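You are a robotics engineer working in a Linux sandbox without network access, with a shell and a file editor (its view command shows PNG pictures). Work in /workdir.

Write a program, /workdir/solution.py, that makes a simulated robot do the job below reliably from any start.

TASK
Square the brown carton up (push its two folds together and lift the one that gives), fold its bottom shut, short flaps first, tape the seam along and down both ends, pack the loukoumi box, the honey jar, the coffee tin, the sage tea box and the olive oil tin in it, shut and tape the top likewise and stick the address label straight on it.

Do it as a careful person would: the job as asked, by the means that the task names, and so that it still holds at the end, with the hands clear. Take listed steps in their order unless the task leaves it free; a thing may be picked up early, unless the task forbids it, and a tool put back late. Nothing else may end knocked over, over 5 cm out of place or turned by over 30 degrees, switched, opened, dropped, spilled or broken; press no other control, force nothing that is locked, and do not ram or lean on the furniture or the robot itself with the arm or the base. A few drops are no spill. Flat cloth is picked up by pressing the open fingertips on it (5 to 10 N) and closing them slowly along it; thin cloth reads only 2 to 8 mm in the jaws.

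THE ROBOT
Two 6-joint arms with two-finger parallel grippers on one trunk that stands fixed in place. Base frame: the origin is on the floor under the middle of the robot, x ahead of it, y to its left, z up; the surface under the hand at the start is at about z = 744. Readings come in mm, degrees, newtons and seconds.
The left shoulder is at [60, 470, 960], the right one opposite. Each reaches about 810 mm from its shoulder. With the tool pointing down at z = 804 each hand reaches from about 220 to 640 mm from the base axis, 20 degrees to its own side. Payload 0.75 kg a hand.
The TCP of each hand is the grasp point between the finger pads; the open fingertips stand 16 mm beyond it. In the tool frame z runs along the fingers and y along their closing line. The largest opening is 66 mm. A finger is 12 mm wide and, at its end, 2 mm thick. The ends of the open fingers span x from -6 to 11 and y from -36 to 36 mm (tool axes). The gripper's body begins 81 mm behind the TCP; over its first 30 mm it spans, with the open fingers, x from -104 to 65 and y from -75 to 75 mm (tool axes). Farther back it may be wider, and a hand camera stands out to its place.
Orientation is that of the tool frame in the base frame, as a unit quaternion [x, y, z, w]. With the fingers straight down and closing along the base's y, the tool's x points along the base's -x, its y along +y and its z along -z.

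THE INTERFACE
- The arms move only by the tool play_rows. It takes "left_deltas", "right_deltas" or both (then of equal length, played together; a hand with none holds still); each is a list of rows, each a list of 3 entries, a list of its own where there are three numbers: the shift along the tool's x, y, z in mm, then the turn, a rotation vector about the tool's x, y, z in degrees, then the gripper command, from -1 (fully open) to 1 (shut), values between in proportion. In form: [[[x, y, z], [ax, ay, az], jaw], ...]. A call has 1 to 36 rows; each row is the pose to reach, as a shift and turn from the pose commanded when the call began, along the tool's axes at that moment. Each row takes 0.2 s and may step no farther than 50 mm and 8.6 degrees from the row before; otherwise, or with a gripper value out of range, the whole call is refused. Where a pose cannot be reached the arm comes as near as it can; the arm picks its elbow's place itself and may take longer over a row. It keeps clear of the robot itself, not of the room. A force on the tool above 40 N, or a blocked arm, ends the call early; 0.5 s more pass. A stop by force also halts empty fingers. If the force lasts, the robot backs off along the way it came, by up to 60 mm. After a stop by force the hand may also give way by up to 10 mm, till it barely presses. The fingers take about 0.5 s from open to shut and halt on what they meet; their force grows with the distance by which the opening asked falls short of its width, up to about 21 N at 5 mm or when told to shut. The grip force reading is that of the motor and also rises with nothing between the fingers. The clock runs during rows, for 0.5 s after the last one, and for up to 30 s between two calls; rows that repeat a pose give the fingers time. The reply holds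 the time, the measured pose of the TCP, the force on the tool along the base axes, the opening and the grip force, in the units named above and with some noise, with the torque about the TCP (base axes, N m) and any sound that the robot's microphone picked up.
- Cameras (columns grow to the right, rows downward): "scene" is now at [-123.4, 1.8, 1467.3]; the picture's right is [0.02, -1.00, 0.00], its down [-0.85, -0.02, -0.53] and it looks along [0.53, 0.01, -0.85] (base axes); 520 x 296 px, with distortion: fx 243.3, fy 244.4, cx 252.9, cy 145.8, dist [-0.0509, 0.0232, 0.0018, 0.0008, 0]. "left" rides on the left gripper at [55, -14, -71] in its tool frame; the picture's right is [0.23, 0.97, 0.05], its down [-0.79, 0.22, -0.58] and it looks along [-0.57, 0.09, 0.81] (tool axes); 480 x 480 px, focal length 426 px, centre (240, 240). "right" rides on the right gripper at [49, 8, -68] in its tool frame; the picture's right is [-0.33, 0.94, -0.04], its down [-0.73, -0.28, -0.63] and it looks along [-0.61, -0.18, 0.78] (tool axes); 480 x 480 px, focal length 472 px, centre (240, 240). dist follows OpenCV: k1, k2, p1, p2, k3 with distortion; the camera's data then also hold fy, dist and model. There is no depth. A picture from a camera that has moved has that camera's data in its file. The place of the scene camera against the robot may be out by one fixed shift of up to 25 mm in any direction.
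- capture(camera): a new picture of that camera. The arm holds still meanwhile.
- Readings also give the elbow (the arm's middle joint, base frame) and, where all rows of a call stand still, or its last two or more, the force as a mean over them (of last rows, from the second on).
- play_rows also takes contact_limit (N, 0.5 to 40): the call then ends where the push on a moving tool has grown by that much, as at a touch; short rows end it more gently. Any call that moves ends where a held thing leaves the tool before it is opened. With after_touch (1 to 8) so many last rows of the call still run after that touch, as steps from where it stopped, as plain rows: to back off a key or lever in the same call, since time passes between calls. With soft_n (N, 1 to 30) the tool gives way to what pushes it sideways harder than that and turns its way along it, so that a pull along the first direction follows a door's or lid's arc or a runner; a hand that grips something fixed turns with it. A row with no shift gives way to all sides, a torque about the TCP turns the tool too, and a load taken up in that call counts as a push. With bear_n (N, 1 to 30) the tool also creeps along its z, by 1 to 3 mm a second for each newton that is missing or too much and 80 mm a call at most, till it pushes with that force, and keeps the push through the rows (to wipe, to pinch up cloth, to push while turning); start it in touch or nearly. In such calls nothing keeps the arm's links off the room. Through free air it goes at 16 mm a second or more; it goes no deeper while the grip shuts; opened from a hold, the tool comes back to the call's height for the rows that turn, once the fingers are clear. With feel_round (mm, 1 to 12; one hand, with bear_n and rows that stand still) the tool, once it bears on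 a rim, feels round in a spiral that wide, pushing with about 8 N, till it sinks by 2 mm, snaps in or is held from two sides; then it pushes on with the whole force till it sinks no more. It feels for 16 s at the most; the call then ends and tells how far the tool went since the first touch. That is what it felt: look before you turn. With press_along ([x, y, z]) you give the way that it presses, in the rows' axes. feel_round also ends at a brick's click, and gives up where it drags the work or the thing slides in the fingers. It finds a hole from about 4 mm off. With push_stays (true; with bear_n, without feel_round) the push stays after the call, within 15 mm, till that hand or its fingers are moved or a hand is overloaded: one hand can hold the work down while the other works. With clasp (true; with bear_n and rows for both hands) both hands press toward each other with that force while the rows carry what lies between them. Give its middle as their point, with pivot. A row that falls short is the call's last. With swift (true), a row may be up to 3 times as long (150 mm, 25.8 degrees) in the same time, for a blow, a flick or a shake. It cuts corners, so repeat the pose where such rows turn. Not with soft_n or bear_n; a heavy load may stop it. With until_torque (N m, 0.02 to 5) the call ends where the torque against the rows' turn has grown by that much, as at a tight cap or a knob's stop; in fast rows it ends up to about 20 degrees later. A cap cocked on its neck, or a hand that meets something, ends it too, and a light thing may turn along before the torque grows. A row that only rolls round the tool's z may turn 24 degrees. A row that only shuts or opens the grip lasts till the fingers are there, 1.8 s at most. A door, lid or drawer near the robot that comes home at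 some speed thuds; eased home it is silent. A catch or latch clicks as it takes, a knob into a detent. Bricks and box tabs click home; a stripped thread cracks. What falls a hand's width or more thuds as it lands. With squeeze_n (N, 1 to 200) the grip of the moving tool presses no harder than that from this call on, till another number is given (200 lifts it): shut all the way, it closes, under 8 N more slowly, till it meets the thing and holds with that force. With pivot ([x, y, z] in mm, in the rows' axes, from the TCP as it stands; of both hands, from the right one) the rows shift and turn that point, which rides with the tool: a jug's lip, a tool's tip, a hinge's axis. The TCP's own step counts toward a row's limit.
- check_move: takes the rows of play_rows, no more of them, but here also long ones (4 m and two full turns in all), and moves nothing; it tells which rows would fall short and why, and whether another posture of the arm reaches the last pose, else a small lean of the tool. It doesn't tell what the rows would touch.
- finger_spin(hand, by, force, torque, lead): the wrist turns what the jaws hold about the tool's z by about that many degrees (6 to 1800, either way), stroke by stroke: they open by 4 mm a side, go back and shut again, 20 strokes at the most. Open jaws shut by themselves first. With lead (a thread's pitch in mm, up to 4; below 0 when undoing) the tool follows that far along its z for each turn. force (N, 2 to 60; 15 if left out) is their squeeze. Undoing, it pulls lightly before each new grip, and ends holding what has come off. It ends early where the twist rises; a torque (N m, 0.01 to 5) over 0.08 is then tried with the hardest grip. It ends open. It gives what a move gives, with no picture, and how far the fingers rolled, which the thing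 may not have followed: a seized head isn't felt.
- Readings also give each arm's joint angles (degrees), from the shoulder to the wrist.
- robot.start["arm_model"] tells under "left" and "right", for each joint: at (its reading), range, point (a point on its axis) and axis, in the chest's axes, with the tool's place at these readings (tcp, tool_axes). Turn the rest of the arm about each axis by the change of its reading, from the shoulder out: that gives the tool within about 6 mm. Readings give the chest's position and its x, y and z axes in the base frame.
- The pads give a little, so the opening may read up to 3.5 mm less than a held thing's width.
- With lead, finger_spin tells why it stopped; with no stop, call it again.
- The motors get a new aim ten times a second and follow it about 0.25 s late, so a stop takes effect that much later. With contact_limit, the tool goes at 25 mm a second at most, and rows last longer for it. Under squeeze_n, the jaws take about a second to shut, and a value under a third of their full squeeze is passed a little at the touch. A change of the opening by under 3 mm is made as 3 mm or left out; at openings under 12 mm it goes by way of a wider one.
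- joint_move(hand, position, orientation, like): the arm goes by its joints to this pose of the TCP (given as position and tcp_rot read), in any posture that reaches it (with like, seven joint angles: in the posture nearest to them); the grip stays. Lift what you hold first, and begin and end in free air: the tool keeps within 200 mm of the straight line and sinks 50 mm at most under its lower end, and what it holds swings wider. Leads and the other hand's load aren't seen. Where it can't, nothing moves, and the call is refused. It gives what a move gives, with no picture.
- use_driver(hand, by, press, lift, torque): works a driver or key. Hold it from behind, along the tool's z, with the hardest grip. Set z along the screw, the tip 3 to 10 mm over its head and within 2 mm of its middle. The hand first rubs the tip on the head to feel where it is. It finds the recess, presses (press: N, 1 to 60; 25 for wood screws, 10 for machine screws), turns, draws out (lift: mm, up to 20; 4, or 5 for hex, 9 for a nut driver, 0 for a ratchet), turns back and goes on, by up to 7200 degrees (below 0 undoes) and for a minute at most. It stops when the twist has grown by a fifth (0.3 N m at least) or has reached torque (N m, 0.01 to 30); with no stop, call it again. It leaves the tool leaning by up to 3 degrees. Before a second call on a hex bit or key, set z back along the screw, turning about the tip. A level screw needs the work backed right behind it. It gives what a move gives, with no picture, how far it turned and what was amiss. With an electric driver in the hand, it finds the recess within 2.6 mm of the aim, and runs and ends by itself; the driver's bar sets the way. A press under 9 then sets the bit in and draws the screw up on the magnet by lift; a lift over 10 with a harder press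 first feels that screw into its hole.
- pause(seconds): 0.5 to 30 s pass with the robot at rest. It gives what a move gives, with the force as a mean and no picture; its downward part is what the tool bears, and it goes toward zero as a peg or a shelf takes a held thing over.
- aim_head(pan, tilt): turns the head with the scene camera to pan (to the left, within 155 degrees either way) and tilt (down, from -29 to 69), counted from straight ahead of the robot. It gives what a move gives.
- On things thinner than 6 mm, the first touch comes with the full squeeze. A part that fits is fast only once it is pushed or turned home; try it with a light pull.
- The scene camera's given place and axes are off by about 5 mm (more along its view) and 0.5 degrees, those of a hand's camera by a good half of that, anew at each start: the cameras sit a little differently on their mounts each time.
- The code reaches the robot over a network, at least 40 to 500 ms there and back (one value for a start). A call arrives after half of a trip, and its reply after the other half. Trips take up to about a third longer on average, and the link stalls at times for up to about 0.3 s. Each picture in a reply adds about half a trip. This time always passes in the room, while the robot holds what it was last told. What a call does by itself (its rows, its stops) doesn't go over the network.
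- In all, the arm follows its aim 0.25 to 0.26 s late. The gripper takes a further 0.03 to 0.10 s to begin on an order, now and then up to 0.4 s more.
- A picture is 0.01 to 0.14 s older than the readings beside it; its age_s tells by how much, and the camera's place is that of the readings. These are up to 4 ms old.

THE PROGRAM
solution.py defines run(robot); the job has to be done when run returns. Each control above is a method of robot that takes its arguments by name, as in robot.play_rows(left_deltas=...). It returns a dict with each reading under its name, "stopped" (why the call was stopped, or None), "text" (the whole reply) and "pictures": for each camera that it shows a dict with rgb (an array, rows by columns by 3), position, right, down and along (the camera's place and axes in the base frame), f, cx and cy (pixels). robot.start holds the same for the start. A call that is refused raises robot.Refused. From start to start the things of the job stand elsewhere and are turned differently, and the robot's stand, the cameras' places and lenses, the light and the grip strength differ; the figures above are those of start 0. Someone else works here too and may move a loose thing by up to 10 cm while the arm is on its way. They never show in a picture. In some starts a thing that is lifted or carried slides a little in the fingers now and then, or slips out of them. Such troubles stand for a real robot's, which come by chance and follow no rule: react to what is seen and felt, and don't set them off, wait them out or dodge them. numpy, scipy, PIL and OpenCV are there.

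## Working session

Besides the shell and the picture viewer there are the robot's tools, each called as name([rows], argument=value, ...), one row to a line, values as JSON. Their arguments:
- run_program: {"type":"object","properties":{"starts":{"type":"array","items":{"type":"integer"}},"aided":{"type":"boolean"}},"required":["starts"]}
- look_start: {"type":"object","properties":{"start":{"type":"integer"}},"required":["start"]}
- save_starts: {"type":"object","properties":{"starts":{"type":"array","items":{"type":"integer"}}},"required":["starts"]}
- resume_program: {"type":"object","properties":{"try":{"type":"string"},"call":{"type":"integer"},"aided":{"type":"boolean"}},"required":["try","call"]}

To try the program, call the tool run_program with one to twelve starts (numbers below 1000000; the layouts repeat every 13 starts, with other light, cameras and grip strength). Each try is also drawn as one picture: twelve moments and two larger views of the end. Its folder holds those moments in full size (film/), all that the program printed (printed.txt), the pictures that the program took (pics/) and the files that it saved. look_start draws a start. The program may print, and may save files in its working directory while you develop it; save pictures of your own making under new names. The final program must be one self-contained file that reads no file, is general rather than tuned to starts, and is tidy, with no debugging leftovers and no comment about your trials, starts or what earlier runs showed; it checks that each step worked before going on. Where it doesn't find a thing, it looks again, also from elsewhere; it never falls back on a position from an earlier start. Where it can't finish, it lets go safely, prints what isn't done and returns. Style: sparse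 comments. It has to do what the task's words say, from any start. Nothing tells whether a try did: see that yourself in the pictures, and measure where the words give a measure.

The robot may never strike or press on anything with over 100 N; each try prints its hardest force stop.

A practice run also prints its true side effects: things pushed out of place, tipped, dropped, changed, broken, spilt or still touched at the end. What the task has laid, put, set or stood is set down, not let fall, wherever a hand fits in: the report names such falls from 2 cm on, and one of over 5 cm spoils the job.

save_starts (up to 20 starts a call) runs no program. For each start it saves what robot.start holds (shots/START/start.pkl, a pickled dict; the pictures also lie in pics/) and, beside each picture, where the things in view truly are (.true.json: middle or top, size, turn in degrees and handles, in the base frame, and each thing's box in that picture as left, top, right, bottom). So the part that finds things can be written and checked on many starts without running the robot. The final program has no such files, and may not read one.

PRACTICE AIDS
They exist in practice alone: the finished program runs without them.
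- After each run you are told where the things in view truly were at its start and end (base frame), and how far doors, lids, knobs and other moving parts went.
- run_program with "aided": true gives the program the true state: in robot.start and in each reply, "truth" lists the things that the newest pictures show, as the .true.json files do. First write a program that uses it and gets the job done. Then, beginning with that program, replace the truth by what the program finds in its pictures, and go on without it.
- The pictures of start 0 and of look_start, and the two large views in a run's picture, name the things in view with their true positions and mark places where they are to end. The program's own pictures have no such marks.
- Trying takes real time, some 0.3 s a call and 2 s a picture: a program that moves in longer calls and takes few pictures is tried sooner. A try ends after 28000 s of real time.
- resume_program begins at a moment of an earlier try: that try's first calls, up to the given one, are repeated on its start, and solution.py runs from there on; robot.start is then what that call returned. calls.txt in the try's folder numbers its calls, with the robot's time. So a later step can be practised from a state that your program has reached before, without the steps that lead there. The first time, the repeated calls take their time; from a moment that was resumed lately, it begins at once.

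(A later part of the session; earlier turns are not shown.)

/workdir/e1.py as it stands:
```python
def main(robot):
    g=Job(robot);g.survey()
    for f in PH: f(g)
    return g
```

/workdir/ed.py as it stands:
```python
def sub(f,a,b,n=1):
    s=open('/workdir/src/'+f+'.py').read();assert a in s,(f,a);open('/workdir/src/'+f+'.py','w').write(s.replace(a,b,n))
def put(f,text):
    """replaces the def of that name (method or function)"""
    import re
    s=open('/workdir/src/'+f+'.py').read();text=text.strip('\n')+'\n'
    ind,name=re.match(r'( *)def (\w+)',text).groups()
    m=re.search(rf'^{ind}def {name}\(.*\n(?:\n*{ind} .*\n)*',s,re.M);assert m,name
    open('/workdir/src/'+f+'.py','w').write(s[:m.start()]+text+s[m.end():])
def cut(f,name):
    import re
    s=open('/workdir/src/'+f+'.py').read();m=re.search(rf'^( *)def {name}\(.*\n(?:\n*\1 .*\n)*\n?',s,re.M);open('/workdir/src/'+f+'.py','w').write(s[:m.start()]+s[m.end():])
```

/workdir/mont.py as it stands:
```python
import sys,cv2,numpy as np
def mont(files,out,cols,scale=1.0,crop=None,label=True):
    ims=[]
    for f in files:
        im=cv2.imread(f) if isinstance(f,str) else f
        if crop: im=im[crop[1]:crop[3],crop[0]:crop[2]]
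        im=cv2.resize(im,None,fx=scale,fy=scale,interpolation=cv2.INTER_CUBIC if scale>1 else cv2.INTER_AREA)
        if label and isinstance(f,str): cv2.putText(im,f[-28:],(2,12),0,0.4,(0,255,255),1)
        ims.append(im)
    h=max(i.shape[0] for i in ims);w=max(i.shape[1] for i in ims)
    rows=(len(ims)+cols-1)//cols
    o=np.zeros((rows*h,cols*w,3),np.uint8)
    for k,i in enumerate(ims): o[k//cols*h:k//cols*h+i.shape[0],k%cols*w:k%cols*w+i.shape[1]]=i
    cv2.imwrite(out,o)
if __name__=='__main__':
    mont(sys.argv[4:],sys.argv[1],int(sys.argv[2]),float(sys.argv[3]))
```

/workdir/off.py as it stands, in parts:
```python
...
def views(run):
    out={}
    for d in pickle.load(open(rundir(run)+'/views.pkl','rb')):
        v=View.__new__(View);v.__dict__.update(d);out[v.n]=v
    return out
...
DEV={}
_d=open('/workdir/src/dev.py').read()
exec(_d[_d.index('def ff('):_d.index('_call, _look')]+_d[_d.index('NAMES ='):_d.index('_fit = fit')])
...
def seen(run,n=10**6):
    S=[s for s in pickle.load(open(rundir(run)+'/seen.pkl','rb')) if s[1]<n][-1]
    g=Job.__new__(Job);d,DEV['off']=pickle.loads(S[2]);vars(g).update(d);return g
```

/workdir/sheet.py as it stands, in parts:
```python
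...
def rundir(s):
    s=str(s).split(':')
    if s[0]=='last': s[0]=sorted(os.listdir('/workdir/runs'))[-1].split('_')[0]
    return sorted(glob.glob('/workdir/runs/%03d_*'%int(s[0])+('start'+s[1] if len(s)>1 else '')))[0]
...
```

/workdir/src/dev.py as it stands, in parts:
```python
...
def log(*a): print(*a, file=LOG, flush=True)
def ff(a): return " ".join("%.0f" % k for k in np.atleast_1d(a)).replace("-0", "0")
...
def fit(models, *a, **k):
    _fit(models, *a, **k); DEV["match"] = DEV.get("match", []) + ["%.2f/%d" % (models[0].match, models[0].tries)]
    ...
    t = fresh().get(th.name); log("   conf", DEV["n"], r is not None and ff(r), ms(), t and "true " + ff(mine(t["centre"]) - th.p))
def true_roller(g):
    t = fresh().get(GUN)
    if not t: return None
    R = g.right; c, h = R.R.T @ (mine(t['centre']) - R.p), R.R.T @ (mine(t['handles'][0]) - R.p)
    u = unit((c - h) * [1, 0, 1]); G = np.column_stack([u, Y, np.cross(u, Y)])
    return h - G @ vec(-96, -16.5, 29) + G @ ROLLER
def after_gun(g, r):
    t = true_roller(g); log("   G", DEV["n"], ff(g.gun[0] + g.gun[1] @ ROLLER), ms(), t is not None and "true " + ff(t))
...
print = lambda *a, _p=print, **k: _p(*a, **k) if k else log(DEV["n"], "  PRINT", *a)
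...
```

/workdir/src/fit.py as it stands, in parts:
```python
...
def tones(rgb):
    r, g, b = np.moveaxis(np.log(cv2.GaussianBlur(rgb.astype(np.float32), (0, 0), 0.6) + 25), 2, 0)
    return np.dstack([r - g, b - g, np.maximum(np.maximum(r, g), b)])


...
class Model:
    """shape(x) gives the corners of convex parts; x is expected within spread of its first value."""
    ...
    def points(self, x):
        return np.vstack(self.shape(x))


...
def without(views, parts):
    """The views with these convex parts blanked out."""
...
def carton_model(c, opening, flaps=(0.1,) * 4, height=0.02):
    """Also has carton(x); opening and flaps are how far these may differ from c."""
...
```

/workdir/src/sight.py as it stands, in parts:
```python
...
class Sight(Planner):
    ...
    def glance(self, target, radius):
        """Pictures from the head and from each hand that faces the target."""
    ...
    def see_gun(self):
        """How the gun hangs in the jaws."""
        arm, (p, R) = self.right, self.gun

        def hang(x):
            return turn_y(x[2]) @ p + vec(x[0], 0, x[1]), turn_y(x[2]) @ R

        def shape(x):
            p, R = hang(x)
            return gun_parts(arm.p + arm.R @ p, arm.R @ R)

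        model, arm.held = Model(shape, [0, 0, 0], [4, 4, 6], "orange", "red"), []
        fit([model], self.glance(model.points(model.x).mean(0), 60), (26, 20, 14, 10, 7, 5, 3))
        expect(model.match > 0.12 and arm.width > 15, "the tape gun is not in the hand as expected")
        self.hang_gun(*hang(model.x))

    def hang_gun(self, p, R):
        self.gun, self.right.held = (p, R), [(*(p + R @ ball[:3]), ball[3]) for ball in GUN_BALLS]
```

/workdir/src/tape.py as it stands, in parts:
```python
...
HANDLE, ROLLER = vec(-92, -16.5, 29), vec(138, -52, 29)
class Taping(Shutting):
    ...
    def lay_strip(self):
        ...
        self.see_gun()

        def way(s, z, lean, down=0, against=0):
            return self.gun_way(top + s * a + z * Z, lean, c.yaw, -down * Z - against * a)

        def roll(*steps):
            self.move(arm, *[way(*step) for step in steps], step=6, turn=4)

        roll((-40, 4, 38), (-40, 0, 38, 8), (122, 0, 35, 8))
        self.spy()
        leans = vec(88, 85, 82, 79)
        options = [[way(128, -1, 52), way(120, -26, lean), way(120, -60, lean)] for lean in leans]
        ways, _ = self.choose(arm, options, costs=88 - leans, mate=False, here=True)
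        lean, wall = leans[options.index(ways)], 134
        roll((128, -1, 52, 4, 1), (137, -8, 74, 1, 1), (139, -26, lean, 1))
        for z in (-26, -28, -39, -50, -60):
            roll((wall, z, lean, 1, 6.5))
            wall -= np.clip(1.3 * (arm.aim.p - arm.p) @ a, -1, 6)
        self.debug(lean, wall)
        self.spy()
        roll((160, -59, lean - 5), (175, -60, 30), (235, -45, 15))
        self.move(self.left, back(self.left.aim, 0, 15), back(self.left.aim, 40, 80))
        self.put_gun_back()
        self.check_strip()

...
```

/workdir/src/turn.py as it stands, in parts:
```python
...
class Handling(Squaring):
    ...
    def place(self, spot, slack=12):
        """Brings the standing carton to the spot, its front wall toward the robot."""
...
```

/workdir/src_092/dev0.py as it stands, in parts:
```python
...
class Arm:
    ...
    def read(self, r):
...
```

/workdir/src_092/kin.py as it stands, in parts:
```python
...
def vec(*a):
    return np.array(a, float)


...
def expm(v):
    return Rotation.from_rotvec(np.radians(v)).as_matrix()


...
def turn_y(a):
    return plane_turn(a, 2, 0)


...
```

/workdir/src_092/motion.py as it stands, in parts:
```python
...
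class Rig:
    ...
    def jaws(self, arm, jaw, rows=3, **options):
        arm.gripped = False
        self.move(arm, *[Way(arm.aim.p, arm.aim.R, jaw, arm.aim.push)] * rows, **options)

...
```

```bash
cd /workdir && cat > t2.py <<'E'
from off import *
import off
_d=open('/workdir/src/dev.py').read();exec(_d[_d.index('def true_roller'):_d.index('def after_gun')],vars(off))
M=[];f0=fit;off.fit=lambda m,*a:(f0(m,*a),M.append(m[0]))
for run in sys.argv[1:]:
  V=views(run);S=[s for s in pickle.load(open(rundir(run)+'/seen.pkl','rb')) if s[0]=='see_gun'][1::2][:3]
  for s in S:
    vs=[V[s[1]+1]]
    while vs[-1].n+1 in V: vs.append(V[vs[-1].n+1])
    out=[]
    for use in ((None,'left','right'),(None,),('right',),(None,'left')):
        g=seen(run,s[1]+1)
        for v in vs: g.cameras.place([v]);v.tones=tones(v.rgb)-g.blue[v.hand]
        off.fresh=lambda:vs[-1].truth;t=off.true_roller(g)
        g.glance=lambda *a:[v for v in vs if v.hand in use]
        with suppress(Trouble): g.see_gun()
        out.append(ff((g.gun[0]+g.gun[1]@ROLLER-t)[[0,2]])+' (%d)'%M[-1].hits)
    m=carton_model(g.carton,.1,height=4);m.spread[:3]=8,8,2;f0([m],without([vs[-1]],M[-1].shape(M[-1].x)),(20,14,10,7,5,3))
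    print(run,s[1],''.join((v.hand or 's')[0] for v in vs),*out,'carton in r',ff(m.x[[0,1,3]]),m.hits,m.tries,sep=' | ')
E
python3 t2.py 097:13 097:20 097:23 098:27 098:31 098:37
```

```text
097:13 | 229 | sr | 4 0 (79) | 4 0 (58) | -2 -1 (32) | 4 0 (58) | carton in r | 0 0 0 | 20 | 25
097:13 | 311 | sr | -1 1 (67) | -2 1 (59) | -3 -5 (26) | -2 1 (59) | carton in r | 0 0 0 | 21 | 26
097:20 | 197 | sr | -2 -1 (68) | -2 -1 (48) | -9 -4 (17) | -2 -1 (48) | carton in r | -5 0 -1 | 17 | 24
097:20 | 263 | slr | -4 0 (66) | 0 -1 (46) | -1 -2 (12) | -6 1 (55) | carton in r | -6 0 -1 | 27 | 29
097:23 | 186 | slr | -7 3 (70) | -3 2 (49) | 0 -4 (27) | -7 3 (55) | carton in r | 2 0 0 | 54 | 55
097:23 | 273 | sr | 0 0 (76) | 3 0 (44) | 4 -4 (32) | 3 0 (44) | carton in r | 0 0 0 | 35 | 36
097:23 | 557 | slr | -5 1 (85) | 4 0 (36) | 2 -2 (23) | -5 2 (48) | carton in r | 2 0 0 | 60 | 63
098:27 | 164 | sr | 17 -7 (70) | 18 -7 (59) | -1 0 (37) | 18 -7 (59) | carton in r | 1 0 0 | 70 | 74
098:27 | 217 | sr | 10 -4 (70) | 12 -5 (61) | 4 -4 (35) | 12 -5 (61) | carton in r | 1 0 0 | 70 | 74
098:27 | 289 | sr | 12 -4 (79) | 12 -4 (61) | -4 0 (43) | 12 -4 (61) | carton in r | 2 2 0 | 58 | 62
098:31 | 163 | sr | 2 0 (73) | 3 0 (60) | -5 0 (38) | 3 0 (60) | carton in r | 0 -1 0 | 42 | 48
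098:31 | 234 | sr | 9 -3 (64) | 10 -3 (53) | -6 0 (32) | 10 -3 (53) | carton in r | 2 0 0 | 39 | 42
098:31 | 466 | sr | 1 -1 (75) | 6 -2 (41) | -3 0 (37) | 6 -2 (41) | carton in r | 0 -1 0 | 47 | 48
098:37 | 159 | slr | 7 -3 (86) | 7 -4 (58) | 6 -4 (40) | 7 -4 (58) | carton in r | 1 -2 0 | 30 | 35
098:37 | 258 | sr | 5 -3 (61) | 7 -4 (50) | 1 -3 (35) | 7 -4 (50) | carton in r | 2 0 0 | 26 | 28
```

```bash
cd /workdir && python3 - <<'E'
from ed import *
sub('sight','''        def hang(x):
            return turn_y(x[2]) @ p + vec(x[0], 0, x[1]), turn_y(x[2]) @ R
''','''        def hang(x):
            turn = expm(vec(x[3], x[2], 0))
            return turn @ p + vec(x[0], 0, x[1]), turn @ R
''')
sub('sight','Model(shape, [0, 0, 0], [4, 4, 6], "orange"','Model(shape, [0, 0, 0, 0], [4, 4, 6, 1], "orange"')
sub('sight','self.hang_gun(*hang(model.x))','self.hang_gun(*hang(model.x * [1, 1, 1, 0]))')
sub('sight','"""How the gun hangs in the jaws."""','"""How the gun hangs in the jaws, but for its droop, which goes when the roller bears."""')
sub('tape','''        roll((-40, 4, 38), (-40, 0, 38, 8), (122, 0, 35, 8))
''','''        roll((-40, 4, 38))
        level = 0
        for s in (-40, -40, -38, 0, 122):
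            roll((s, level, 37.2 - s / 54, 8))
            level -= np.clip(1.3 * (arm.aim.p - arm.p)[2], -1, 4) * (s < 100)
''')
sub('tape','roll((128, -1, 52, 4, 1)','roll((128, level / 2 - 1, 52, 4, 1)')
sub('tape','self.debug(lean, wall)','self.debug(lean, wall, level)')
E
sed -i "s/for use in ((None,'left','right'),(None,),('right',),(None,'left'))/for use in ((None,'left','right'),('right',))/; s/+' (%d)'%M\[-1\].hits/+' (%d) %.1f'%(M[-1].hits,M[-1].x[3])/; /m=carton_model/d; s/,'carton in r',ff(m.x\[\[0,1,3\]\]),m.hits,m.tries//" t2.py; python3 t2.py 097:13 097:20 097:23 098:27 098:31 098:37; for r in 097:13 097:23 098:31 098:37; do ./lg $r | grep -B2 'roller s 1[012]' | grep ' r p' | sed -E 's/.* e (\[[^]]*\]).* F/\1/' | tr '\n' ' '; echo; done
```

```text
097:13 | 229 | sr | 8 -1 (85) -0.4 | -3 0 (36) -0.2
097:13 | 311 | sr | 7 -1 (67) -1.0 | -2 -1 (19) -0.8
097:20 | 197 | sr | 2 -2 (66) -0.7 | -7 -4 (18) -0.5
097:20 | 263 | slr | -5 0 (63) 0.2 | -5 -3 (17) -0.6
097:23 | 186 | slr | 1 1 (98) -0.8 | 0 1 (44) -0.9
097:23 | 273 | sr | 4 0 (93) -0.7 | 1 1 (47) -0.8
097:23 | 557 | slr | -5 2 (89) -0.5 | -1 1 (45) -0.6
098:27 | 164 | sr | 17 -7 (70) 0.0 | -2 1 (36) -0.3
098:27 | 217 | sr | 13 -5 (72) -0.3 | 3 -2 (40) -0.3
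098:27 | 289 | sr | 6 -4 (84) 0.4 | -4 1 (52) -0.2
098:31 | 163 | sr | 2 0 (73) -0.0 | -5 1 (36) -0.1
098:31 | 234 | sr | 8 -3 (63) 0.0 | -5 -1 (33) 0.2
098:31 | 466 | sr | 0 -1 (79) 0.2 | -3 0 (39) 0.0
098:37 | 159 | slr | 7 -3 (89) -0.0 | 8 -6 (39) 0.3
098:37 | 258 | sr | 5 -3 (66) -0.1 | -2 0 (41) -0.4
[-0.9 0.3 -2.9] [-6 2 -7] w 21.7 [-0.2 1.5 -4 ] [-6 3 -4] w 21.7 
[-0.2 1 -4.8] [-3 2 -5] w 21.6 [0.4 -0.5 -3.4] [6 1 0] w 21.6 [-0.3 -4.5 -4.3] [-8 1 -9] w 21.6 [-0.2 1.1 -4.6] [5 1 -1] w 21.6 
[1.3 -0.2 -4.4] [-8 4 -5] w 21.6 [1.2 1.1 -1.6] [-6 4 -4] w 21.6 [-0.1 0.7 -3.5] [0 1 -3] w 21.6 [-2.1 1.7 -3.3] [2 2 -2] w 21.6 
[-0.4 -0 -3.2] [-3 1 -4] w 22.0 [-0 0.6 -6.4] [6 1 1] w 22.2 
```

```bash
cd /workdir && python3 - <<'E'
from ed import *
sub('sight','''        fit([model], self.glance(model.points(model.x).mean(0), 60), (26, 20, 14, 10, 7, 5, 3))
''','''        near, views = copy(model), self.glance(model.points(model.x).mean(0), 60)
        for m, used in ((model, views), (near, views[-1:])):
            fit([m], used, (26, 20, 14, 10, 7, 5, 3))
''')
sub('sight','self.hang_gun(*hang(model.x * [1, 1, 1, 0]))','share = min(0.7, near.hits / 40)\n        self.hang_gun(*hang((model.x + share * (near.x - model.x)) * [1, 1, 1, 0]))')
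sub('tape','roll((s, level, 37.2 - s / 54, 8))','roll((s, level, 37.2 - s / 54, 7))')
sub('tape','[2], -1, 4) * (s < 100)','[2], -1, 3) * (s < 100)')
E
./mk e1.py && (python3 dry.py 1 & python3 dry.py 8; wait)
```

```text
8 == 349 end 95s
1 == 354 end 99s
```

run_program(starts=[27,34,29,32], aided=true)

```text
start 27: the program ran to its end; ended at 1722 s after 717 calls; force stops 0; side effects: none; picture: runs/099_start27/film.png
truly, at the start (base frame, mm): brown carton middle [457.0, -129.0, 734.0], turned -91.0 degrees; loukoumi box middle [330.0, 147.0, 750.0], turned -108.0 degrees; brown carton inside top [412.0, -129.0, 816.0], turned -91.0 degrees; honey jar middle [419.0, 130.0, 764.0], turned -179.0 degrees; coffee tin middle [550.0, 115.0, 766.0], turned -69.0 degrees; sage tea box middle [400.0, 317.0, 768.0], turned -157.0 degrees; olive oil tin middle [270.0, 275.0, 766.0], turned 2.0 degrees; address label middle [519.0, 220.0, 808.0], turned -86.0 degrees; label feeder middle [545.0, 222.0, 770.0], turned -86.0 degrees; brown carton left bottom flap middle [370.0, -88.0, 741.0], turned to 0.0 degrees (shut 90.0, open 0.0); brown carton front bottom flap middle [366.0, -128.0, 734.0], turned to 0.0 degrees (shut 90.0, open 0.0); brown carton left wall middle [458.0, -89.0, 741.0], turned to 2.0 degrees (shut 90.0, open 0.0); brown carton back bottom flap middle [363.0, -288.0, 744.0], turned to 0.0 degrees (shut 90.0, open 0.0); brown carton back wall middle [454.0, -289.0, 744.0], turned to 178.0 degrees (shut 90.0, open 0.0); brown carton left top flap middle [545.0, -91.0, 741.0], turned to 0.0 degrees (shut 90.0, open 0.0); brown carton front top flap middle [548.0, -131.0, 734.0], turned to 0.0 degrees (shut 90.0, open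 0.0)
truly, at the end (base frame, mm): address label middle [427.0, -126.0, 837.0], turned 176.0 degrees; red tape gun middle [521.0, -538.0, 761.0], turned -33.0 degrees; notched rail middle [350.0, 729.0, 767.0], turned -42.0 degrees; notched rail middle [375.0, 757.0, 767.0], turned -42.0 degrees; wind shield middle [401.0, 785.0, 782.0], turned -42.0 degrees; slotted rack middle [375.0, 757.0, 743.0], turned -42.0 degrees; brown carton back top flap middle [351.0, -122.0, 835.0], turned to 90.2 degrees (shut 90.0, open 0.0); brown carton front top flap middle [434.0, -121.0, 835.0], turned to 90.3 degrees (shut 90.0, open 0.0); label feeder middle [545.0, 222.0, 770.0], turned -86.0 degrees; brown carton back wall middle [310.0, -119.0, 785.0], turned to 92.2 degrees (shut 90.0, open 0.0)
truly, parts that move: brown carton left bottom flap turns from 90 (shut) to 0 (open) degrees: 0 at the start, 0 to 114 on the way, 89.7 at the end; brown carton front bottom flap turns from 90 (shut) to 0 (open) degrees: 0 at the start, -3.6 to 90.3 on the way, 90 at the end; brown carton left wall turns from 90 (shut) to 0 (open) degrees: 2 at the start, 2 to 99.5 on the way, 87.8 at the end; brown carton back bottom flap turns from 90 (shut) to 0 (open) degrees: 0 at the start, -5.4 to 90.3 on the way, 90 at the end; brown carton back wall turns from 90 (shut) to 0 (open) degrees: 178 at the start, 80.5 to 178 on the way, 92.2 at the end; brown carton left top flap turns from 90 (shut) to 0 (open) degrees: 0 at the start, 0 to 98.7 on the way, 90 at the end; brown carton front top flap turns from 90 (shut) to 0 (open) degrees: 0 at the start, -3.2 to 90.3 on the way, 90.3 at the end; brown carton back top flap turns from 90 (shut) to 0 (open) degrees: 0 at the start, -7.4 to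 90.3 on the way, 90.2 at the end

start 34: the program ran to its end; ended at 1648 s after 640 calls; force stops 0; side effects: none; picture: runs/099_start34/film.png
truly, at the start (base frame, mm): brown carton middle [445.0, -183.0, 733.0], turned -87.0 degrees; loukoumi box middle [338.0, 90.0, 748.0], turned -1.0 degrees; brown carton inside top [401.0, -185.0, 814.0], turned -87.0 degrees; honey jar middle [553.0, 243.0, 764.0], turned 12.0 degrees; coffee tin middle [425.0, 229.0, 766.0], turned 162.0 degrees; sage tea box middle [333.0, 235.0, 766.0], turned -49.0 degrees; olive oil tin middle [420.0, 41.0, 766.0], turned 59.0 degrees; address label middle [539.0, 100.0, 806.0], turned -82.0 degrees; brown carton left bottom flap middle [356.0, -147.0, 739.0], turned to 0.0 degrees (shut 90.0, open 0.0); brown carton front bottom flap middle [354.0, -187.0, 733.0], turned to 0.0 degrees (shut 90.0, open 0.0); brown carton left wall middle [444.0, -143.0, 739.0], turned to 2.0 degrees (shut 90.0, open 0.0); label feeder middle [565.0, 104.0, 768.0], turned -82.0 degrees; brown carton back bottom flap middle [362.0, -347.0, 742.0], turned to 0.0 degrees (shut 90.0, open 0.0); brown carton left top flap middle [531.0, -139.0, 739.0], turned to 0.0 degrees (shut 90.0, open 0.0); brown carton front top flap middle [537.0, -179.0, 733.0], turned to 0.0 degrees (shut 90.0, open 0.0); brown carton back wall middle [453.0, -343.0, 742.0], turned to 178.0 degrees (shut 90.0, open 0.0)
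truly, at the end (base frame, mm): address label middle [354.0, -170.0, 836.0], turned 175.0 degrees; red tape gun middle [356.0, -635.0, 760.0], turned 8.0 degrees; brown carton back top flap middle [350.0, -168.0, 834.0], turned to 90.2 degrees (shut 90.0, open 0.0); brown carton front top flap middle [432.0, -173.0, 834.0], turned to 90.2 degrees (shut 90.0, open 0.0); notched rail middle [533.0, 657.0, 764.0], turned -5.0 degrees; notched rail middle [536.0, 693.0, 764.0], turned -5.0 degrees; brown carton back wall middle [309.0, -164.0, 783.0], turned to 90.4 degrees (shut 90.0, open 0.0); wind shield middle [540.0, 729.0, 778.0], turned -5.0 degrees; slotted rack middle [536.0, 693.0, 741.0], turned -5.0 degrees
truly, parts that move: brown carton left bottom flap turns from 90 (shut) to 0 (open) degrees: 0 at the start, 0 to 119.2 on the way, 89.7 at the end; brown carton front bottom flap turns from 90 (shut) to 0 (open) degrees: 0 at the start, -5.3 to 90.3 on the way, 90 at the end; brown carton left wall turns from 90 (shut) to 0 (open) degrees: 2 at the start, 2 to 98 on the way, 89.6 at the end; brown carton back bottom flap turns from 90 (shut) to 0 (open) degrees: 0 at the start, -13.6 to 90.3 on the way, 90 at the end; brown carton left top flap turns from 90 (shut) to 0 (open) degrees: 0 at the start, 0 to 98.8 on the way, 90 at the end; brown carton front top flap turns from 90 (shut) to 0 (open) degrees: 0 at the start, -1.5 to 90.3 on the way, 90.2 at the end; brown carton back wall turns from 90 (shut) to 0 (open) degrees: 178 at the start, 82 to 178 on the way, 90.4 at the end; brown carton back top flap turns from 90 (shut) to 0 (open) degrees: 0 at the start, -10.8 to 90.3 on the way, 90.2 at the end

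start 29: the program ran to its end; ended at 1841 s after 763 calls; force stops 0; side effects: none; picture: runs/099_start29/film.png
truly, at the start (base frame, mm): brown carton middle [436.0, -185.0, 744.0], turned -73.0 degrees; loukoumi box middle [358.0, 63.0, 760.0], turned 173.0 degrees; brown carton inside top [393.0, -199.0, 826.0], turned -73.0 degrees; honey jar middle [461.0, 13.0, 772.0], turned -168.0 degrees; coffee tin middle [420.0, 298.0, 779.0], turned -4.0 degrees; sage tea box middle [583.0, 60.0, 778.0], turned 40.0 degrees; olive oil tin middle [387.0, 153.0, 779.0], turned -159.0 degrees; address label middle [595.0, 176.0, 817.0], turned -103.0 degrees; brown carton left bottom flap middle [340.0, -173.0, 751.0], turned to 0.0 degrees (shut 90.0, open 0.0); brown carton front bottom flap middle [348.0, -213.0, 744.0], turned to 0.0 degrees (shut 90.0, open 0.0); brown carton left wall middle [424.0, -147.0, 751.0], turned to 2.0 degrees (shut 90.0, open 0.0); brown carton left top flap middle [507.0, -121.0, 751.0], turned to 0.0 degrees (shut 90.0, open 0.0); brown carton back bottom flap middle [396.0, -365.0, 753.0], turned to 0.0 degrees (shut 90.0, open 0.0); brown carton front top flap middle [523.0, -158.0, 744.0], turned to 0.0 degrees (shut 90.0, open 0.0); brown carton back wall middle [483.0, -338.0, 753.0], turned to 178.0 degrees (shut 90.0, open 0.0); label feeder middle [620.0, 170.0, 780.0], turned -103.0 degrees
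truly, at the end (base frame, mm): address label middle [359.0, -165.0, 847.0], turned 178.0 degrees; red tape gun middle [428.0, -564.0, 771.0], turned 41.0 degrees; brown carton right wall middle [389.0, -292.0, 794.0], turned to 89.9 degrees (shut 90.0, open 0.0); brown carton back top flap middle [354.0, -169.0, 845.0], turned to 90.2 degrees (shut 90.0, open 0.0); brown carton front top flap middle [436.0, -173.0, 845.0], turned to 90.2 degrees (shut 90.0, open 0.0); brown carton back wall middle [313.0, -167.0, 794.0], turned to 90.1 degrees (shut 90.0, open 0.0); notched rail middle [548.0, 676.0, 777.0], turned -29.0 degrees; notched rail middle [566.0, 710.0, 777.0], turned -29.0 degrees; brown carton left top flap middle [399.0, -90.0, 841.0], turned to 89.9 degrees (shut 90.0, open 0.0); slotted rack middle [566.0, 710.0, 753.0], turned -29.0 degrees; wind shield middle [585.0, 743.0, 792.0], turned -29.0 degrees
truly, parts that move: brown carton left bottom flap turns from 90 (shut) to 0 (open) degrees: 0 at the start, 0 to 124.1 on the way, 89.7 at the end; brown carton front bottom flap turns from 90 (shut) to 0 (open) degrees: 0 at the start, -2.9 to 90.3 on the way, 90 at the end; brown carton left wall turns from 90 (shut) to 0 (open) degrees: 2 at the start, 2 to 106.4 on the way, 89.9 at the end; brown carton left top flap turns from 90 (shut) to 0 (open) degrees: 0 at the start, 0 to 99.3 on the way, 89.9 at the end; brown carton back bottom flap turns from 90 (shut) to 0 (open) degrees: 0 at the start, -5.7 to 90.3 on the way, 90 at the end; brown carton front top flap turns from 90 (shut) to 0 (open) degrees: 0 at the start, -0.6 to 90.3 on the way, 90.2 at the end; brown carton back wall turns from 90 (shut) to 0 (open) degrees: 178 at the start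, 73.6 to 178 on the way, 90.1 at the end; brown carton back top flap turns from 90 (shut) to 0 (open) degrees: 0 at the start, -10.9 to 90.3 on the way, 90.2 at the end

start 32: the program ran to its end; ended at 1320 s after 535 calls; force stops 2, the hardest at 40 N; side effects: none; picture: runs/099_start32/film.png
truly, at the start (base frame, mm): loukoumi box middle [293.0, 139.0, 747.0], turned 126.0 degrees; brown carton inside top [270.0, -165.0, 815.0], turned -110.0 degrees; honey jar middle [382.0, 77.0, 762.0], turned 154.0 degrees; coffee tin middle [436.0, 216.0, 765.0], turned 58.0 degrees; sage tea box middle [415.0, 337.0, 764.0], turned 27.0 degrees; olive oil tin middle [314.0, 350.0, 765.0], turned -105.0 degrees; address label middle [579.0, 48.0, 806.0], turned -64.0 degrees; brown carton left wall middle [326.0, -142.0, 740.0], turned to 2.0 degrees (shut 90.0, open 0.0); brown carton left bottom flap middle [244.0, -113.0, 740.0], turned to 0.0 degrees (shut 90.0, open 0.0); brown carton left top flap middle [408.0, -172.0, 740.0], turned to 0.0 degrees (shut 90.0, open 0.0); brown carton front bottom flap middle [226.0, -149.0, 733.0], turned to 0.0 degrees (shut 90.0, open 0.0); label feeder middle [602.0, 59.0, 769.0], turned -64.0 degrees; brown carton front top flap middle [398.0, -211.0, 733.0], turned to 0.0 degrees (shut 90.0, open 0.0); brown carton back wall middle [258.0, -330.0, 742.0], turned to 178.0 degrees (shut 90.0, open 0.0); brown carton back bottom flap middle [172.0, -300.0, 742.0], turned to 0.0 degrees (shut 90.0, open 0.0); brown carton back top flap middle [344.0, -361.0, 742.0], turned to 0.0 degrees (shut 90.0, open 0.0)
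truly, at the end (base frame, mm): brown carton middle [298.0, -73.0, 784.0], turned 102.0 degrees; sage tea box middle [422.0, -56.0, 767.0], turned -171.0 degrees; address label middle [579.0, 48.0, 806.0], turned -64.0 degrees; brown carton back top flap middle [427.0, -46.0, 860.0], turned to 51.5 degrees (shut 90.0, open 0.0); brown carton front top flap middle [328.0, -67.0, 861.0], turned to 48.5 degrees (shut 90.0, open 0.0); brown carton right top flap middle [362.0, 23.0, 832.0], turned to 87.4 degrees (shut 90.0, open 0.0); brown carton left top flap middle [395.0, -136.0, 832.0], turned to 87.1 degrees (shut 90.0, open 0.0); brown carton back wall middle [459.0, -40.0, 784.0], turned to 90.2 degrees (shut 90.0, open 0.0); brown carton right wall middle [354.0, 63.0, 784.0], turned to 89.8 degrees (shut 90.0, open 0.0); red tape gun middle [438.0, -608.0, 806.0], turned -27.0 degrees; brown carton left wall middle [403.0, -176.0, 784.0], turned to 89.8 degrees (shut 90.0, open 0.0); label feeder middle [602.0, 59.0, 769.0], turned -64.0 degrees; leaflet middle [773.0, -247.0, 864.0], turned -99.0 degrees; notebook middle [666.0, -780.0, 737.0], turned -94.0 degrees
truly, parts that move: brown carton left wall turns from 90 (shut) to 0 (open) degrees: 2 at the start, 2 to 106.4 on the way, 89.8 at the end; brown carton left bottom flap turns from 90 (shut) to 0 (open) degrees: 0 at the start, 0 to 113.4 on the way, 89.7 at the end; brown carton left top flap turns from 90 (shut) to 0 (open) degrees: 0 at the start, 0 to 99 on the way, 87.1 at the end; brown carton front bottom flap turns from 90 (shut) to 0 (open) degrees: 0 at the start, -4 to 90.3 on the way, 90 at the end; brown carton front top flap turns from 90 (shut) to 0 (open) degrees: 0 at the start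, -3.3 to 86.4 on the way, 48.5 at the end; brown carton back wall turns from 90 (shut) to 0 (open) degrees: 178 at the start, 73.6 to 178 on the way, 90.2 at the end; brown carton back bottom flap turns from 90 (shut) to 0 (open) degrees: 0 at the start, -11.9 to 90.3 on the way, 90 at the end; brown carton back top flap turns from 90 (shut) to 0 (open) degrees: 0 at the start, -10.6 to 90.3 on the way, 51.5 at the end
```

```bash
cd /workdir && cat > st <<'E'
#!/bin/bash
# strips of a run
for d in /workdir/runs/$1_start*; do r=$1:${d##*start}; /workdir/lg $r | awk -v r=$r '/== .* lay_strip/{if(s)print s; s=r; g=0} /^ G /{g++; if(g==2) s=s" G "$3-$8} /roller s/{i=index($0,"roller s"); split(substr($0,i),a," "); s=s" | "a[3]" "a[5]" "a[7]" l"a[9]} /!!.*(rip|snap)/{s=s" "substr($NF,1,1)} /^ dbg [-0-9]/{s=s" |"substr($0,5)} END{print s}'; done
E
cat > after <<'E'
#!/bin/bash
cd /workdir; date; r=${1:-$(ls -d runs/*_start* | tail -1 | cut -c6-8)}; echo $r; ./sm $r 130 16; for d in runs/${r}_*; do grep '^   in' $d/log.txt | tail -1; done
E
chmod +x st after; ./after; ./st $(ls -d runs/*_start* | tail -1 | cut -c6-8)
```

```text
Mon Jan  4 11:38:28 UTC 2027
099
--- 27 (layout 1)
549 TROUBLE lay_strip the red tape gun has moved
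== 562 seek red tape gun 1460s
== 609 seek red tape gun 1595s
620 TROUBLE lay_strip the tape does not lie along the seam and down the end
== 674 seek red tape gun 1754s
 dbg label 92 133 1 2 -1 5
 dbg label 98 152 -1 -2 0 0
== 717 end 1875s
--- 29 (layout 3)
91 TROUBLE unfold no room to push the carton's folds together
126 TROUBLE unfold no room to push the carton's folds together
157 TROUBLE unfold the carton's folds do not give
422 TROUBLE confirm the loukoumi box has moved
== 434 seek loukoumi box 1131s
455 TROUBLE pack the carton has moved
 dbg label 94 136 4 -1 -1 5
 dbg label 97 147 1 4 1 0
== 763 end 1973s
--- 32 (layout 6)
64 TROUBLE drag the arm was stopped in row 15 (right hand): the force on the tool passed its limit at 40 N (the readings are from 
343 TROUBLE pack the carton has moved
== 410 seek sage tea box 1065s
495 TROUBLE fold_flaps the arm was stopped in row 20 (right hand): the force on the tool passed its limit at 40 N (the readings ar
532 TROUBLE see_gun the tape gun is not in the hand as expected
535 TROUBLE let_go the arm was stopped in row 36 (right hand): the held thing left the tool
FAIL attempt > tape > lay_strip > see_gun > expect > shut > attempt > let_go > put_gun_back > move > play > check <run_path>.Troub
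--- 34 (layout 8)
 dbg label 88 117 0 0 0 6
 dbg label 98 143 -1 -1 0 0
== 640 end 1823s
   in lou(78 21) y75 t0 z9 sag(21 40) y88 t5 z5 oli(-57 45) y-60 t0 z9
   in lou(76 15) y78 t0 z4 sag(22 37) y90 t6 z1 oli(-57 36) y-56 t0 z4
   in lou(76 19) y74 t0 z6 sag(23 40) y87 t7 z3 oli(-57 40) y-58 t0 z6
   in lou(76 21) y77 t0 z9 sag(24 45) y88 t6 z6 oli(-58 47) y-58 t0 z9
099:27 G 16 r r r | 110 -0 -6 l38 r r | 88 131 -3 | 136 -84 1 l82 s | 68 67 74 73 31
099:27 G 2 r r r | 109 -0 -4 l39 r r | 88 126 -6 | 135 -85 1 l82 s | 44 43 73 34 31
099:27 G -11 r r r | 103 1 -3 l39 r r r r | 88 134 -5 | 137 -86 -2 l82 s | 38 38 36 37 28
099:27
099:27 G -19 r r | 88 1 -11 l42 r r | 88 104 -7 | 87 1 -13 l100 s | 34 32 35 32 0
099:27 G 7 r r r r | 104 -0 -5 l39 r r r r | 88 131 -8 | 137 -83 -0 l81 s | 33 30 35 31 31
099:29 G 6 r r r | 107 0 5 l37 r r r | 88 133 -2 | 134 -63 11 l88 s | 42 44 26 64 31
099:29 G -2 r r r | 108 1 5 l38 r r r | 88 128 -4 | 133 -68 7 l87 s | 40 40 62 60 31
099:29 G 0 r r r | 108 1 -2 l37 r r r | 88 138 -3 | 136 -60 1 l87 s | 32 40 32 37 25
099:29 G 1 r r r | 114 1 2 l36 r r r | 88 138 0 | 136 -62 2 l87 s | 29 38 34 36 26
099:32 G -1 r r r | 107 1 3 l38 r r r | 88 134 -2 | 136 -83 3 l82 s | 50 53 37 39 31
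099:32 G 7 r r r | 108 0 4 l37 r r | 88 135 0 | 136 -81 4 l82 s | 52 55 36 55 35
099:32 G -4
099:34 G -4 r r r | 109 1 -4 l38 r r r | 88 127 -3 | 135 -81 -3 l82 s | 63 65 29 33 35
099:34 G -6 r r r | 111 0 -3 l37 r r | 88 134 -2 | 136 -64 -4 l87 s | 54 52 71 67 29
099:34 G -8 r r r | 112 0 -1 l37 r r r r | 88 134 -3 | 137 -67 -5 l85 s | 36 34 29 36 34
099:34 G -11 r r r | 109 0 -4 l38 r r r r | 88 133 -6 | 136 -70 -1 l85 s | 66 67 71 68 34
```

```bash
cd /workdir && ls && wc -l src/*.py && cat mkf mk && cat src/job.py
```

```text
__pycache__
after
ba.py
cal
design.py
dry.py
e1.py
e2.py
e3.py
e4.py
e5.py
e6.py
e7.py
e8.py
e9.py
ed.py
f7.py
f8.py
jq.py
layout.py
lc
lg
lq
lr
maps.py
mk
mkcal.py
mkf
mont.py
off.py
old
par
ph.py
pick.py
pics
rmap.py
runs
sc.py
sce.py
sheet.py
shots
sm
solution.py
src
src_092
st
start0
t.py
t2.py
t3.py
t4.py
t5.py
t6.py
t7.py
v
zoom.py
   157 src/calib.py
    98 src/carton.py
   159 src/dev.py
    96 src/dev0.py
   280 src/fit.py
   212 src/job.py
   141 src/kin.py
   107 src/label.py
   207 src/motion.py
   156 src/pack.py
   236 src/plan.py
   110 src/shut.py
   296 src/sight.py
   128 src/square.py
   128 src/tape.py
   123 src/turn.py
  2634 total
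#!/bin/bash
cd /workdir; cat src/{kin,calib,motion,plan,carton,fit,sight,square,turn,pack,shut,tape,label,job}.py | grep -v -e '# DEV' -e '^ *self.spy()' -e '^ *self.debug(' > solution.py; python3 -m py_compile solution.py; wc -l solution.py
#!/bin/bash
cd /workdir; cat src/{kin,calib,motion,plan,carton,fit,sight,square,turn,pack,shut,tape,label,job,dev}.py ph.py "$@" > solution.py; python3 -m py_compile solution.py


class Job(Labelling):
    def attempt(self, step, *args, tries=4):
        for _ in range(tries - 1):
            try:
                return step(*args)
            except Trouble as why:
                print(f"Once more, as {why}.")
                self.let_go()
                self.find_carton()
        return step(*args)

    def let_go(self):
        """Puts back what the hands hold and takes them out of the way."""
        boxes = [box for c in self.carton_states() for box in c.boxes()]
        for arm in self.arms:
            if arm is self.right and self.gun and arm.width > 15:
                self.withdraw(arm, boxes)
                self.put_gun_back()
            arm.load, arm.push_at, arm.held = 0.0, np.zeros(3), []
            self.jaws(arm, jaw_for(arm.width + 12), squeeze_n=200)
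            self.withdraw(arm, boxes)
        self.gun = None
        for arm in self.arms:
            self.park(arm, boxes, OPEN)

    def best_place(self, places, steps, fair, patience=40):
        """Of these places, each with a cost, the one at which the steps can be done best."""
        found = []
        for cost, place in sorted(places, key=lambda place: place[0])[:10 * patience]:
            if len(found) >= patience or any(merit > fair - cost for merit, _ in found):
                break
            with suppress(Trouble):
                rehearsal = Rehearsal(self, self.carton)
                steps(rehearsal, place)
                found.append((rehearsal.merit - cost, place))
        expect(found, "there is no room to work on the carton")
        self.rating = max(found, key=lambda f: f[0])
        return self.rating[1]

    def free_slide(self, goal):
        """Whether the carton can be slid there without meeting anything."""
        c = self.carton
        rim = np.vstack([b.p + (grid((-1, -.5, 0, .5, 1), (-1, 0, 1), [0]) * b.half) @ b.R.T for b in c.boxes()]) - c.middle
        path = np.array([c.middle + t * (goal.middle - c.middle) + rim @ turn_z(t * wrap(goal.yaw - c.yaw)).T
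                         for t in np.linspace(0, 1, 5)])
        gaps = np.array([distance(path, [b]).min(1) for b in self.obstacles() if b is not PLATFORM])
        return (gaps >= np.minimum(gaps[:, :1] - 1, 15)).all() and path[-1, :, 0].min() > 165

    def place_for_squaring(self):
        c, places = self.carton, []
        for dx, dy, yaw in product(range(-140, 141, 20), range(-120, 121, 20), (c.yaw, -84, -93, -102)):
            k = c.moved(c.middle + vec(dx, dy, 0), turn_z(yaw - c.yaw))
            stretch = norm(k.p - 120 * k.R[:, 0] - shoulder("left"))
            if stretch < 740 and all(self.table_at(k.p + k.R @ vec(s, -55, 0)) > 8 for s in (-130, 80, 290)) and self.free_slide(k):
                away = np.hypot(dx, dy) + 3 * abs(yaw - c.yaw)
                places.append((1.5 * (away > 0) + 0.015 * away + 0.05 * max(stretch - 660, 0) + 0.1 * abs(yaw + 92), k))

        def steps(job, place):
            job.carton = place
            job.unfold()
            job.lock()

        return self.best_place(places, steps, -15.5)

    def at_best_spot(self, steps, near=(390, -160), patience=4):
        """Does the steps at the spot for the standing carton where they go best."""
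        spots = []
        for x, y in product(range(340, 541, 25), range(-100, -301, -25)):
            p = vec(x, y, self.table + 30)
            room, edge = distance(p, sum(self.room.values(), [])), self.table_at(p)
            if edge > 95:
                spots.append((0.05 * norm(p[:2] - near) + 0.3 * max(180 - room, 0) + 0.15 * max(145 - edge, 0), p))
        return steps(self, self.best_place(spots, steps, 0, patience))

    def square_up(self):
        for _ in range(5 * (self.carton.opening < 10)):
            goal = self.place_for_squaring()
            if np.allclose(goal.p, self.carton.p):
                break
            self.drag(goal)
        if self.carton.opening < 68:
            self.unfold()
            self.lock()

    def fold(self, spot):
        if self.carton.lying:
            self.stand_up(spot)
            self.fold_left_flap()
            self.let_go_of_flap()
        else:
            self.place(spot)
        if self.carton.flaps[FRONT, HEAD] < 30:
            self.fold_flaps()
        expect(all(self.carton.flaps[wall, HEAD] > (30, 60)[wall % 2] for wall in range(4)), "the flaps are not all folded in")

    def tape(self, spot, slack):
        self.place(spot, slack)
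        self.lay_strip()

    def turn_over(self, spot):
        if self.carton.stand > 100:
            self.place(spot, 35)
            self.lay_over()

    def set_upright(self, spot):
        if self.carton.lying:
            self.stand_up(spot)
            self.let_go_of_flap()
        self.place(spot, 30)

    def pack_at(self, spot, name):
        self.place(spot, 30)
        self.pack(name)

    def shut(self, spot):
        self.attempt(self.fold, spot)
        self.attempt(self.tape, spot, 30)

    def tape_other_end(self, spot):
        self.carton = self.carton.half_turned()
        self.attempt(self.tape, spot, 12)
        self.attempt(self.turn_over, spot)

    def fill(self, spot):
        self.attempt(self.set_upright, spot)
        for name in GOODS:
            self.attempt(self.pack_at, spot, name)
        self.clasp = max(self.clasp, 11)

    def address(self, spot):
        self.attempt(self.place, spot)
        self.check_label(self.attempt(self.lay_label))


class Rehearsal(Job):
    """Plans the steps without moving, to rate a place for the carton."""

    leeway = 0.0

    def __init__(self, job, carton):
        vars(self).update(vars(job), carton=carton, room=dict(job.room), things=dict(job.things), merit=0.0, ratings={})
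        self.left, self.right = self.arms = copy(job.left), copy(job.right)
        for arm in self.arms:
            self.travel(arm, arm.solve(vec(330, 480 * arm.side, 1040), DOWN))

    def attempt(self, step, *args, **how):
        return step(*args)

    def choose(self, *args, **how):
        ways, q = super().choose(*args, **how)
        self.ratings[tuple(q[0])] = self.rating[0] - 1.5
        self.merit += how.get("here", False) * self.rating[0]
        return ways, q

    def travel(self, arm, goal, boxes=(), jaw=None, pace=1.0):
        self.merit += self.ratings.get(tuple(goal), 0)
        _, _, p, R = chain(arm.name, goal)
        self.play({arm: [(Way(p + arm.trim[6:9], R, arm.aim.jaw if jaw is None else jaw), goal, arm.trail, (p, R))]}, {})

    def play(self, rows, options):
        for arm, r in rows.items():
            arm.aim, arm.aim_q, arm.trail, arm.sent = r[-1]
            arm.p, arm.R, arm.width = arm.aim.p, arm.aim.R, 33 * (1 - arm.aim.jaw)

    def grasp(self, arm, name, width, *args):
        self.jaws(arm, jaw_for(width))

    def see_carton(self, *args, **how):
        return self.carton

    def see_thing(self, name):
        return self.note(self.things[name])

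    def confirm(self, *args):
        return np.zeros(3)

    def see_gun(self):
        self.hang_gun(*self.gun)

    def see_label(self, *args):
        return np.zeros(3), 0.0

    def check_carton(self, *args):
        pass

    check_thing = check_strip = check_carton
    spy = check_strip  # DEV


STEPS = {"finding the things": Job.survey,
         "squaring the carton up": lambda job: job.attempt(job.square_up),
         "shutting and taping its bottom": lambda job: job.at_best_spot(Job.shut),
         "taping the bottom's other end": lambda job: job.at_best_spot(Job.tape_other_end),
         "packing": lambda job: job.at_best_spot(Job.fill, (420, -230), 1),
         "shutting and taping its top": lambda job: job.at_best_spot(Job.shut),
         "taping the top's other end": lambda job: job.at_best_spot(Job.tape_other_end),
         "sticking the label on straight": lambda job: job.at_best_spot(Job.address, job.carton.middle[:2])}


def run(robot):
    job, to_do = Job(robot), list(STEPS)
    try:
        while to_do:
            STEPS[to_do[0]](job)
            del to_do[0]
    except Trouble as why:
        print(f"Stopped, as {why}. Not done: {', '.join(to_do)}.")
        job.label = None
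    with suppress(Trouble):
        job.let_go()
```

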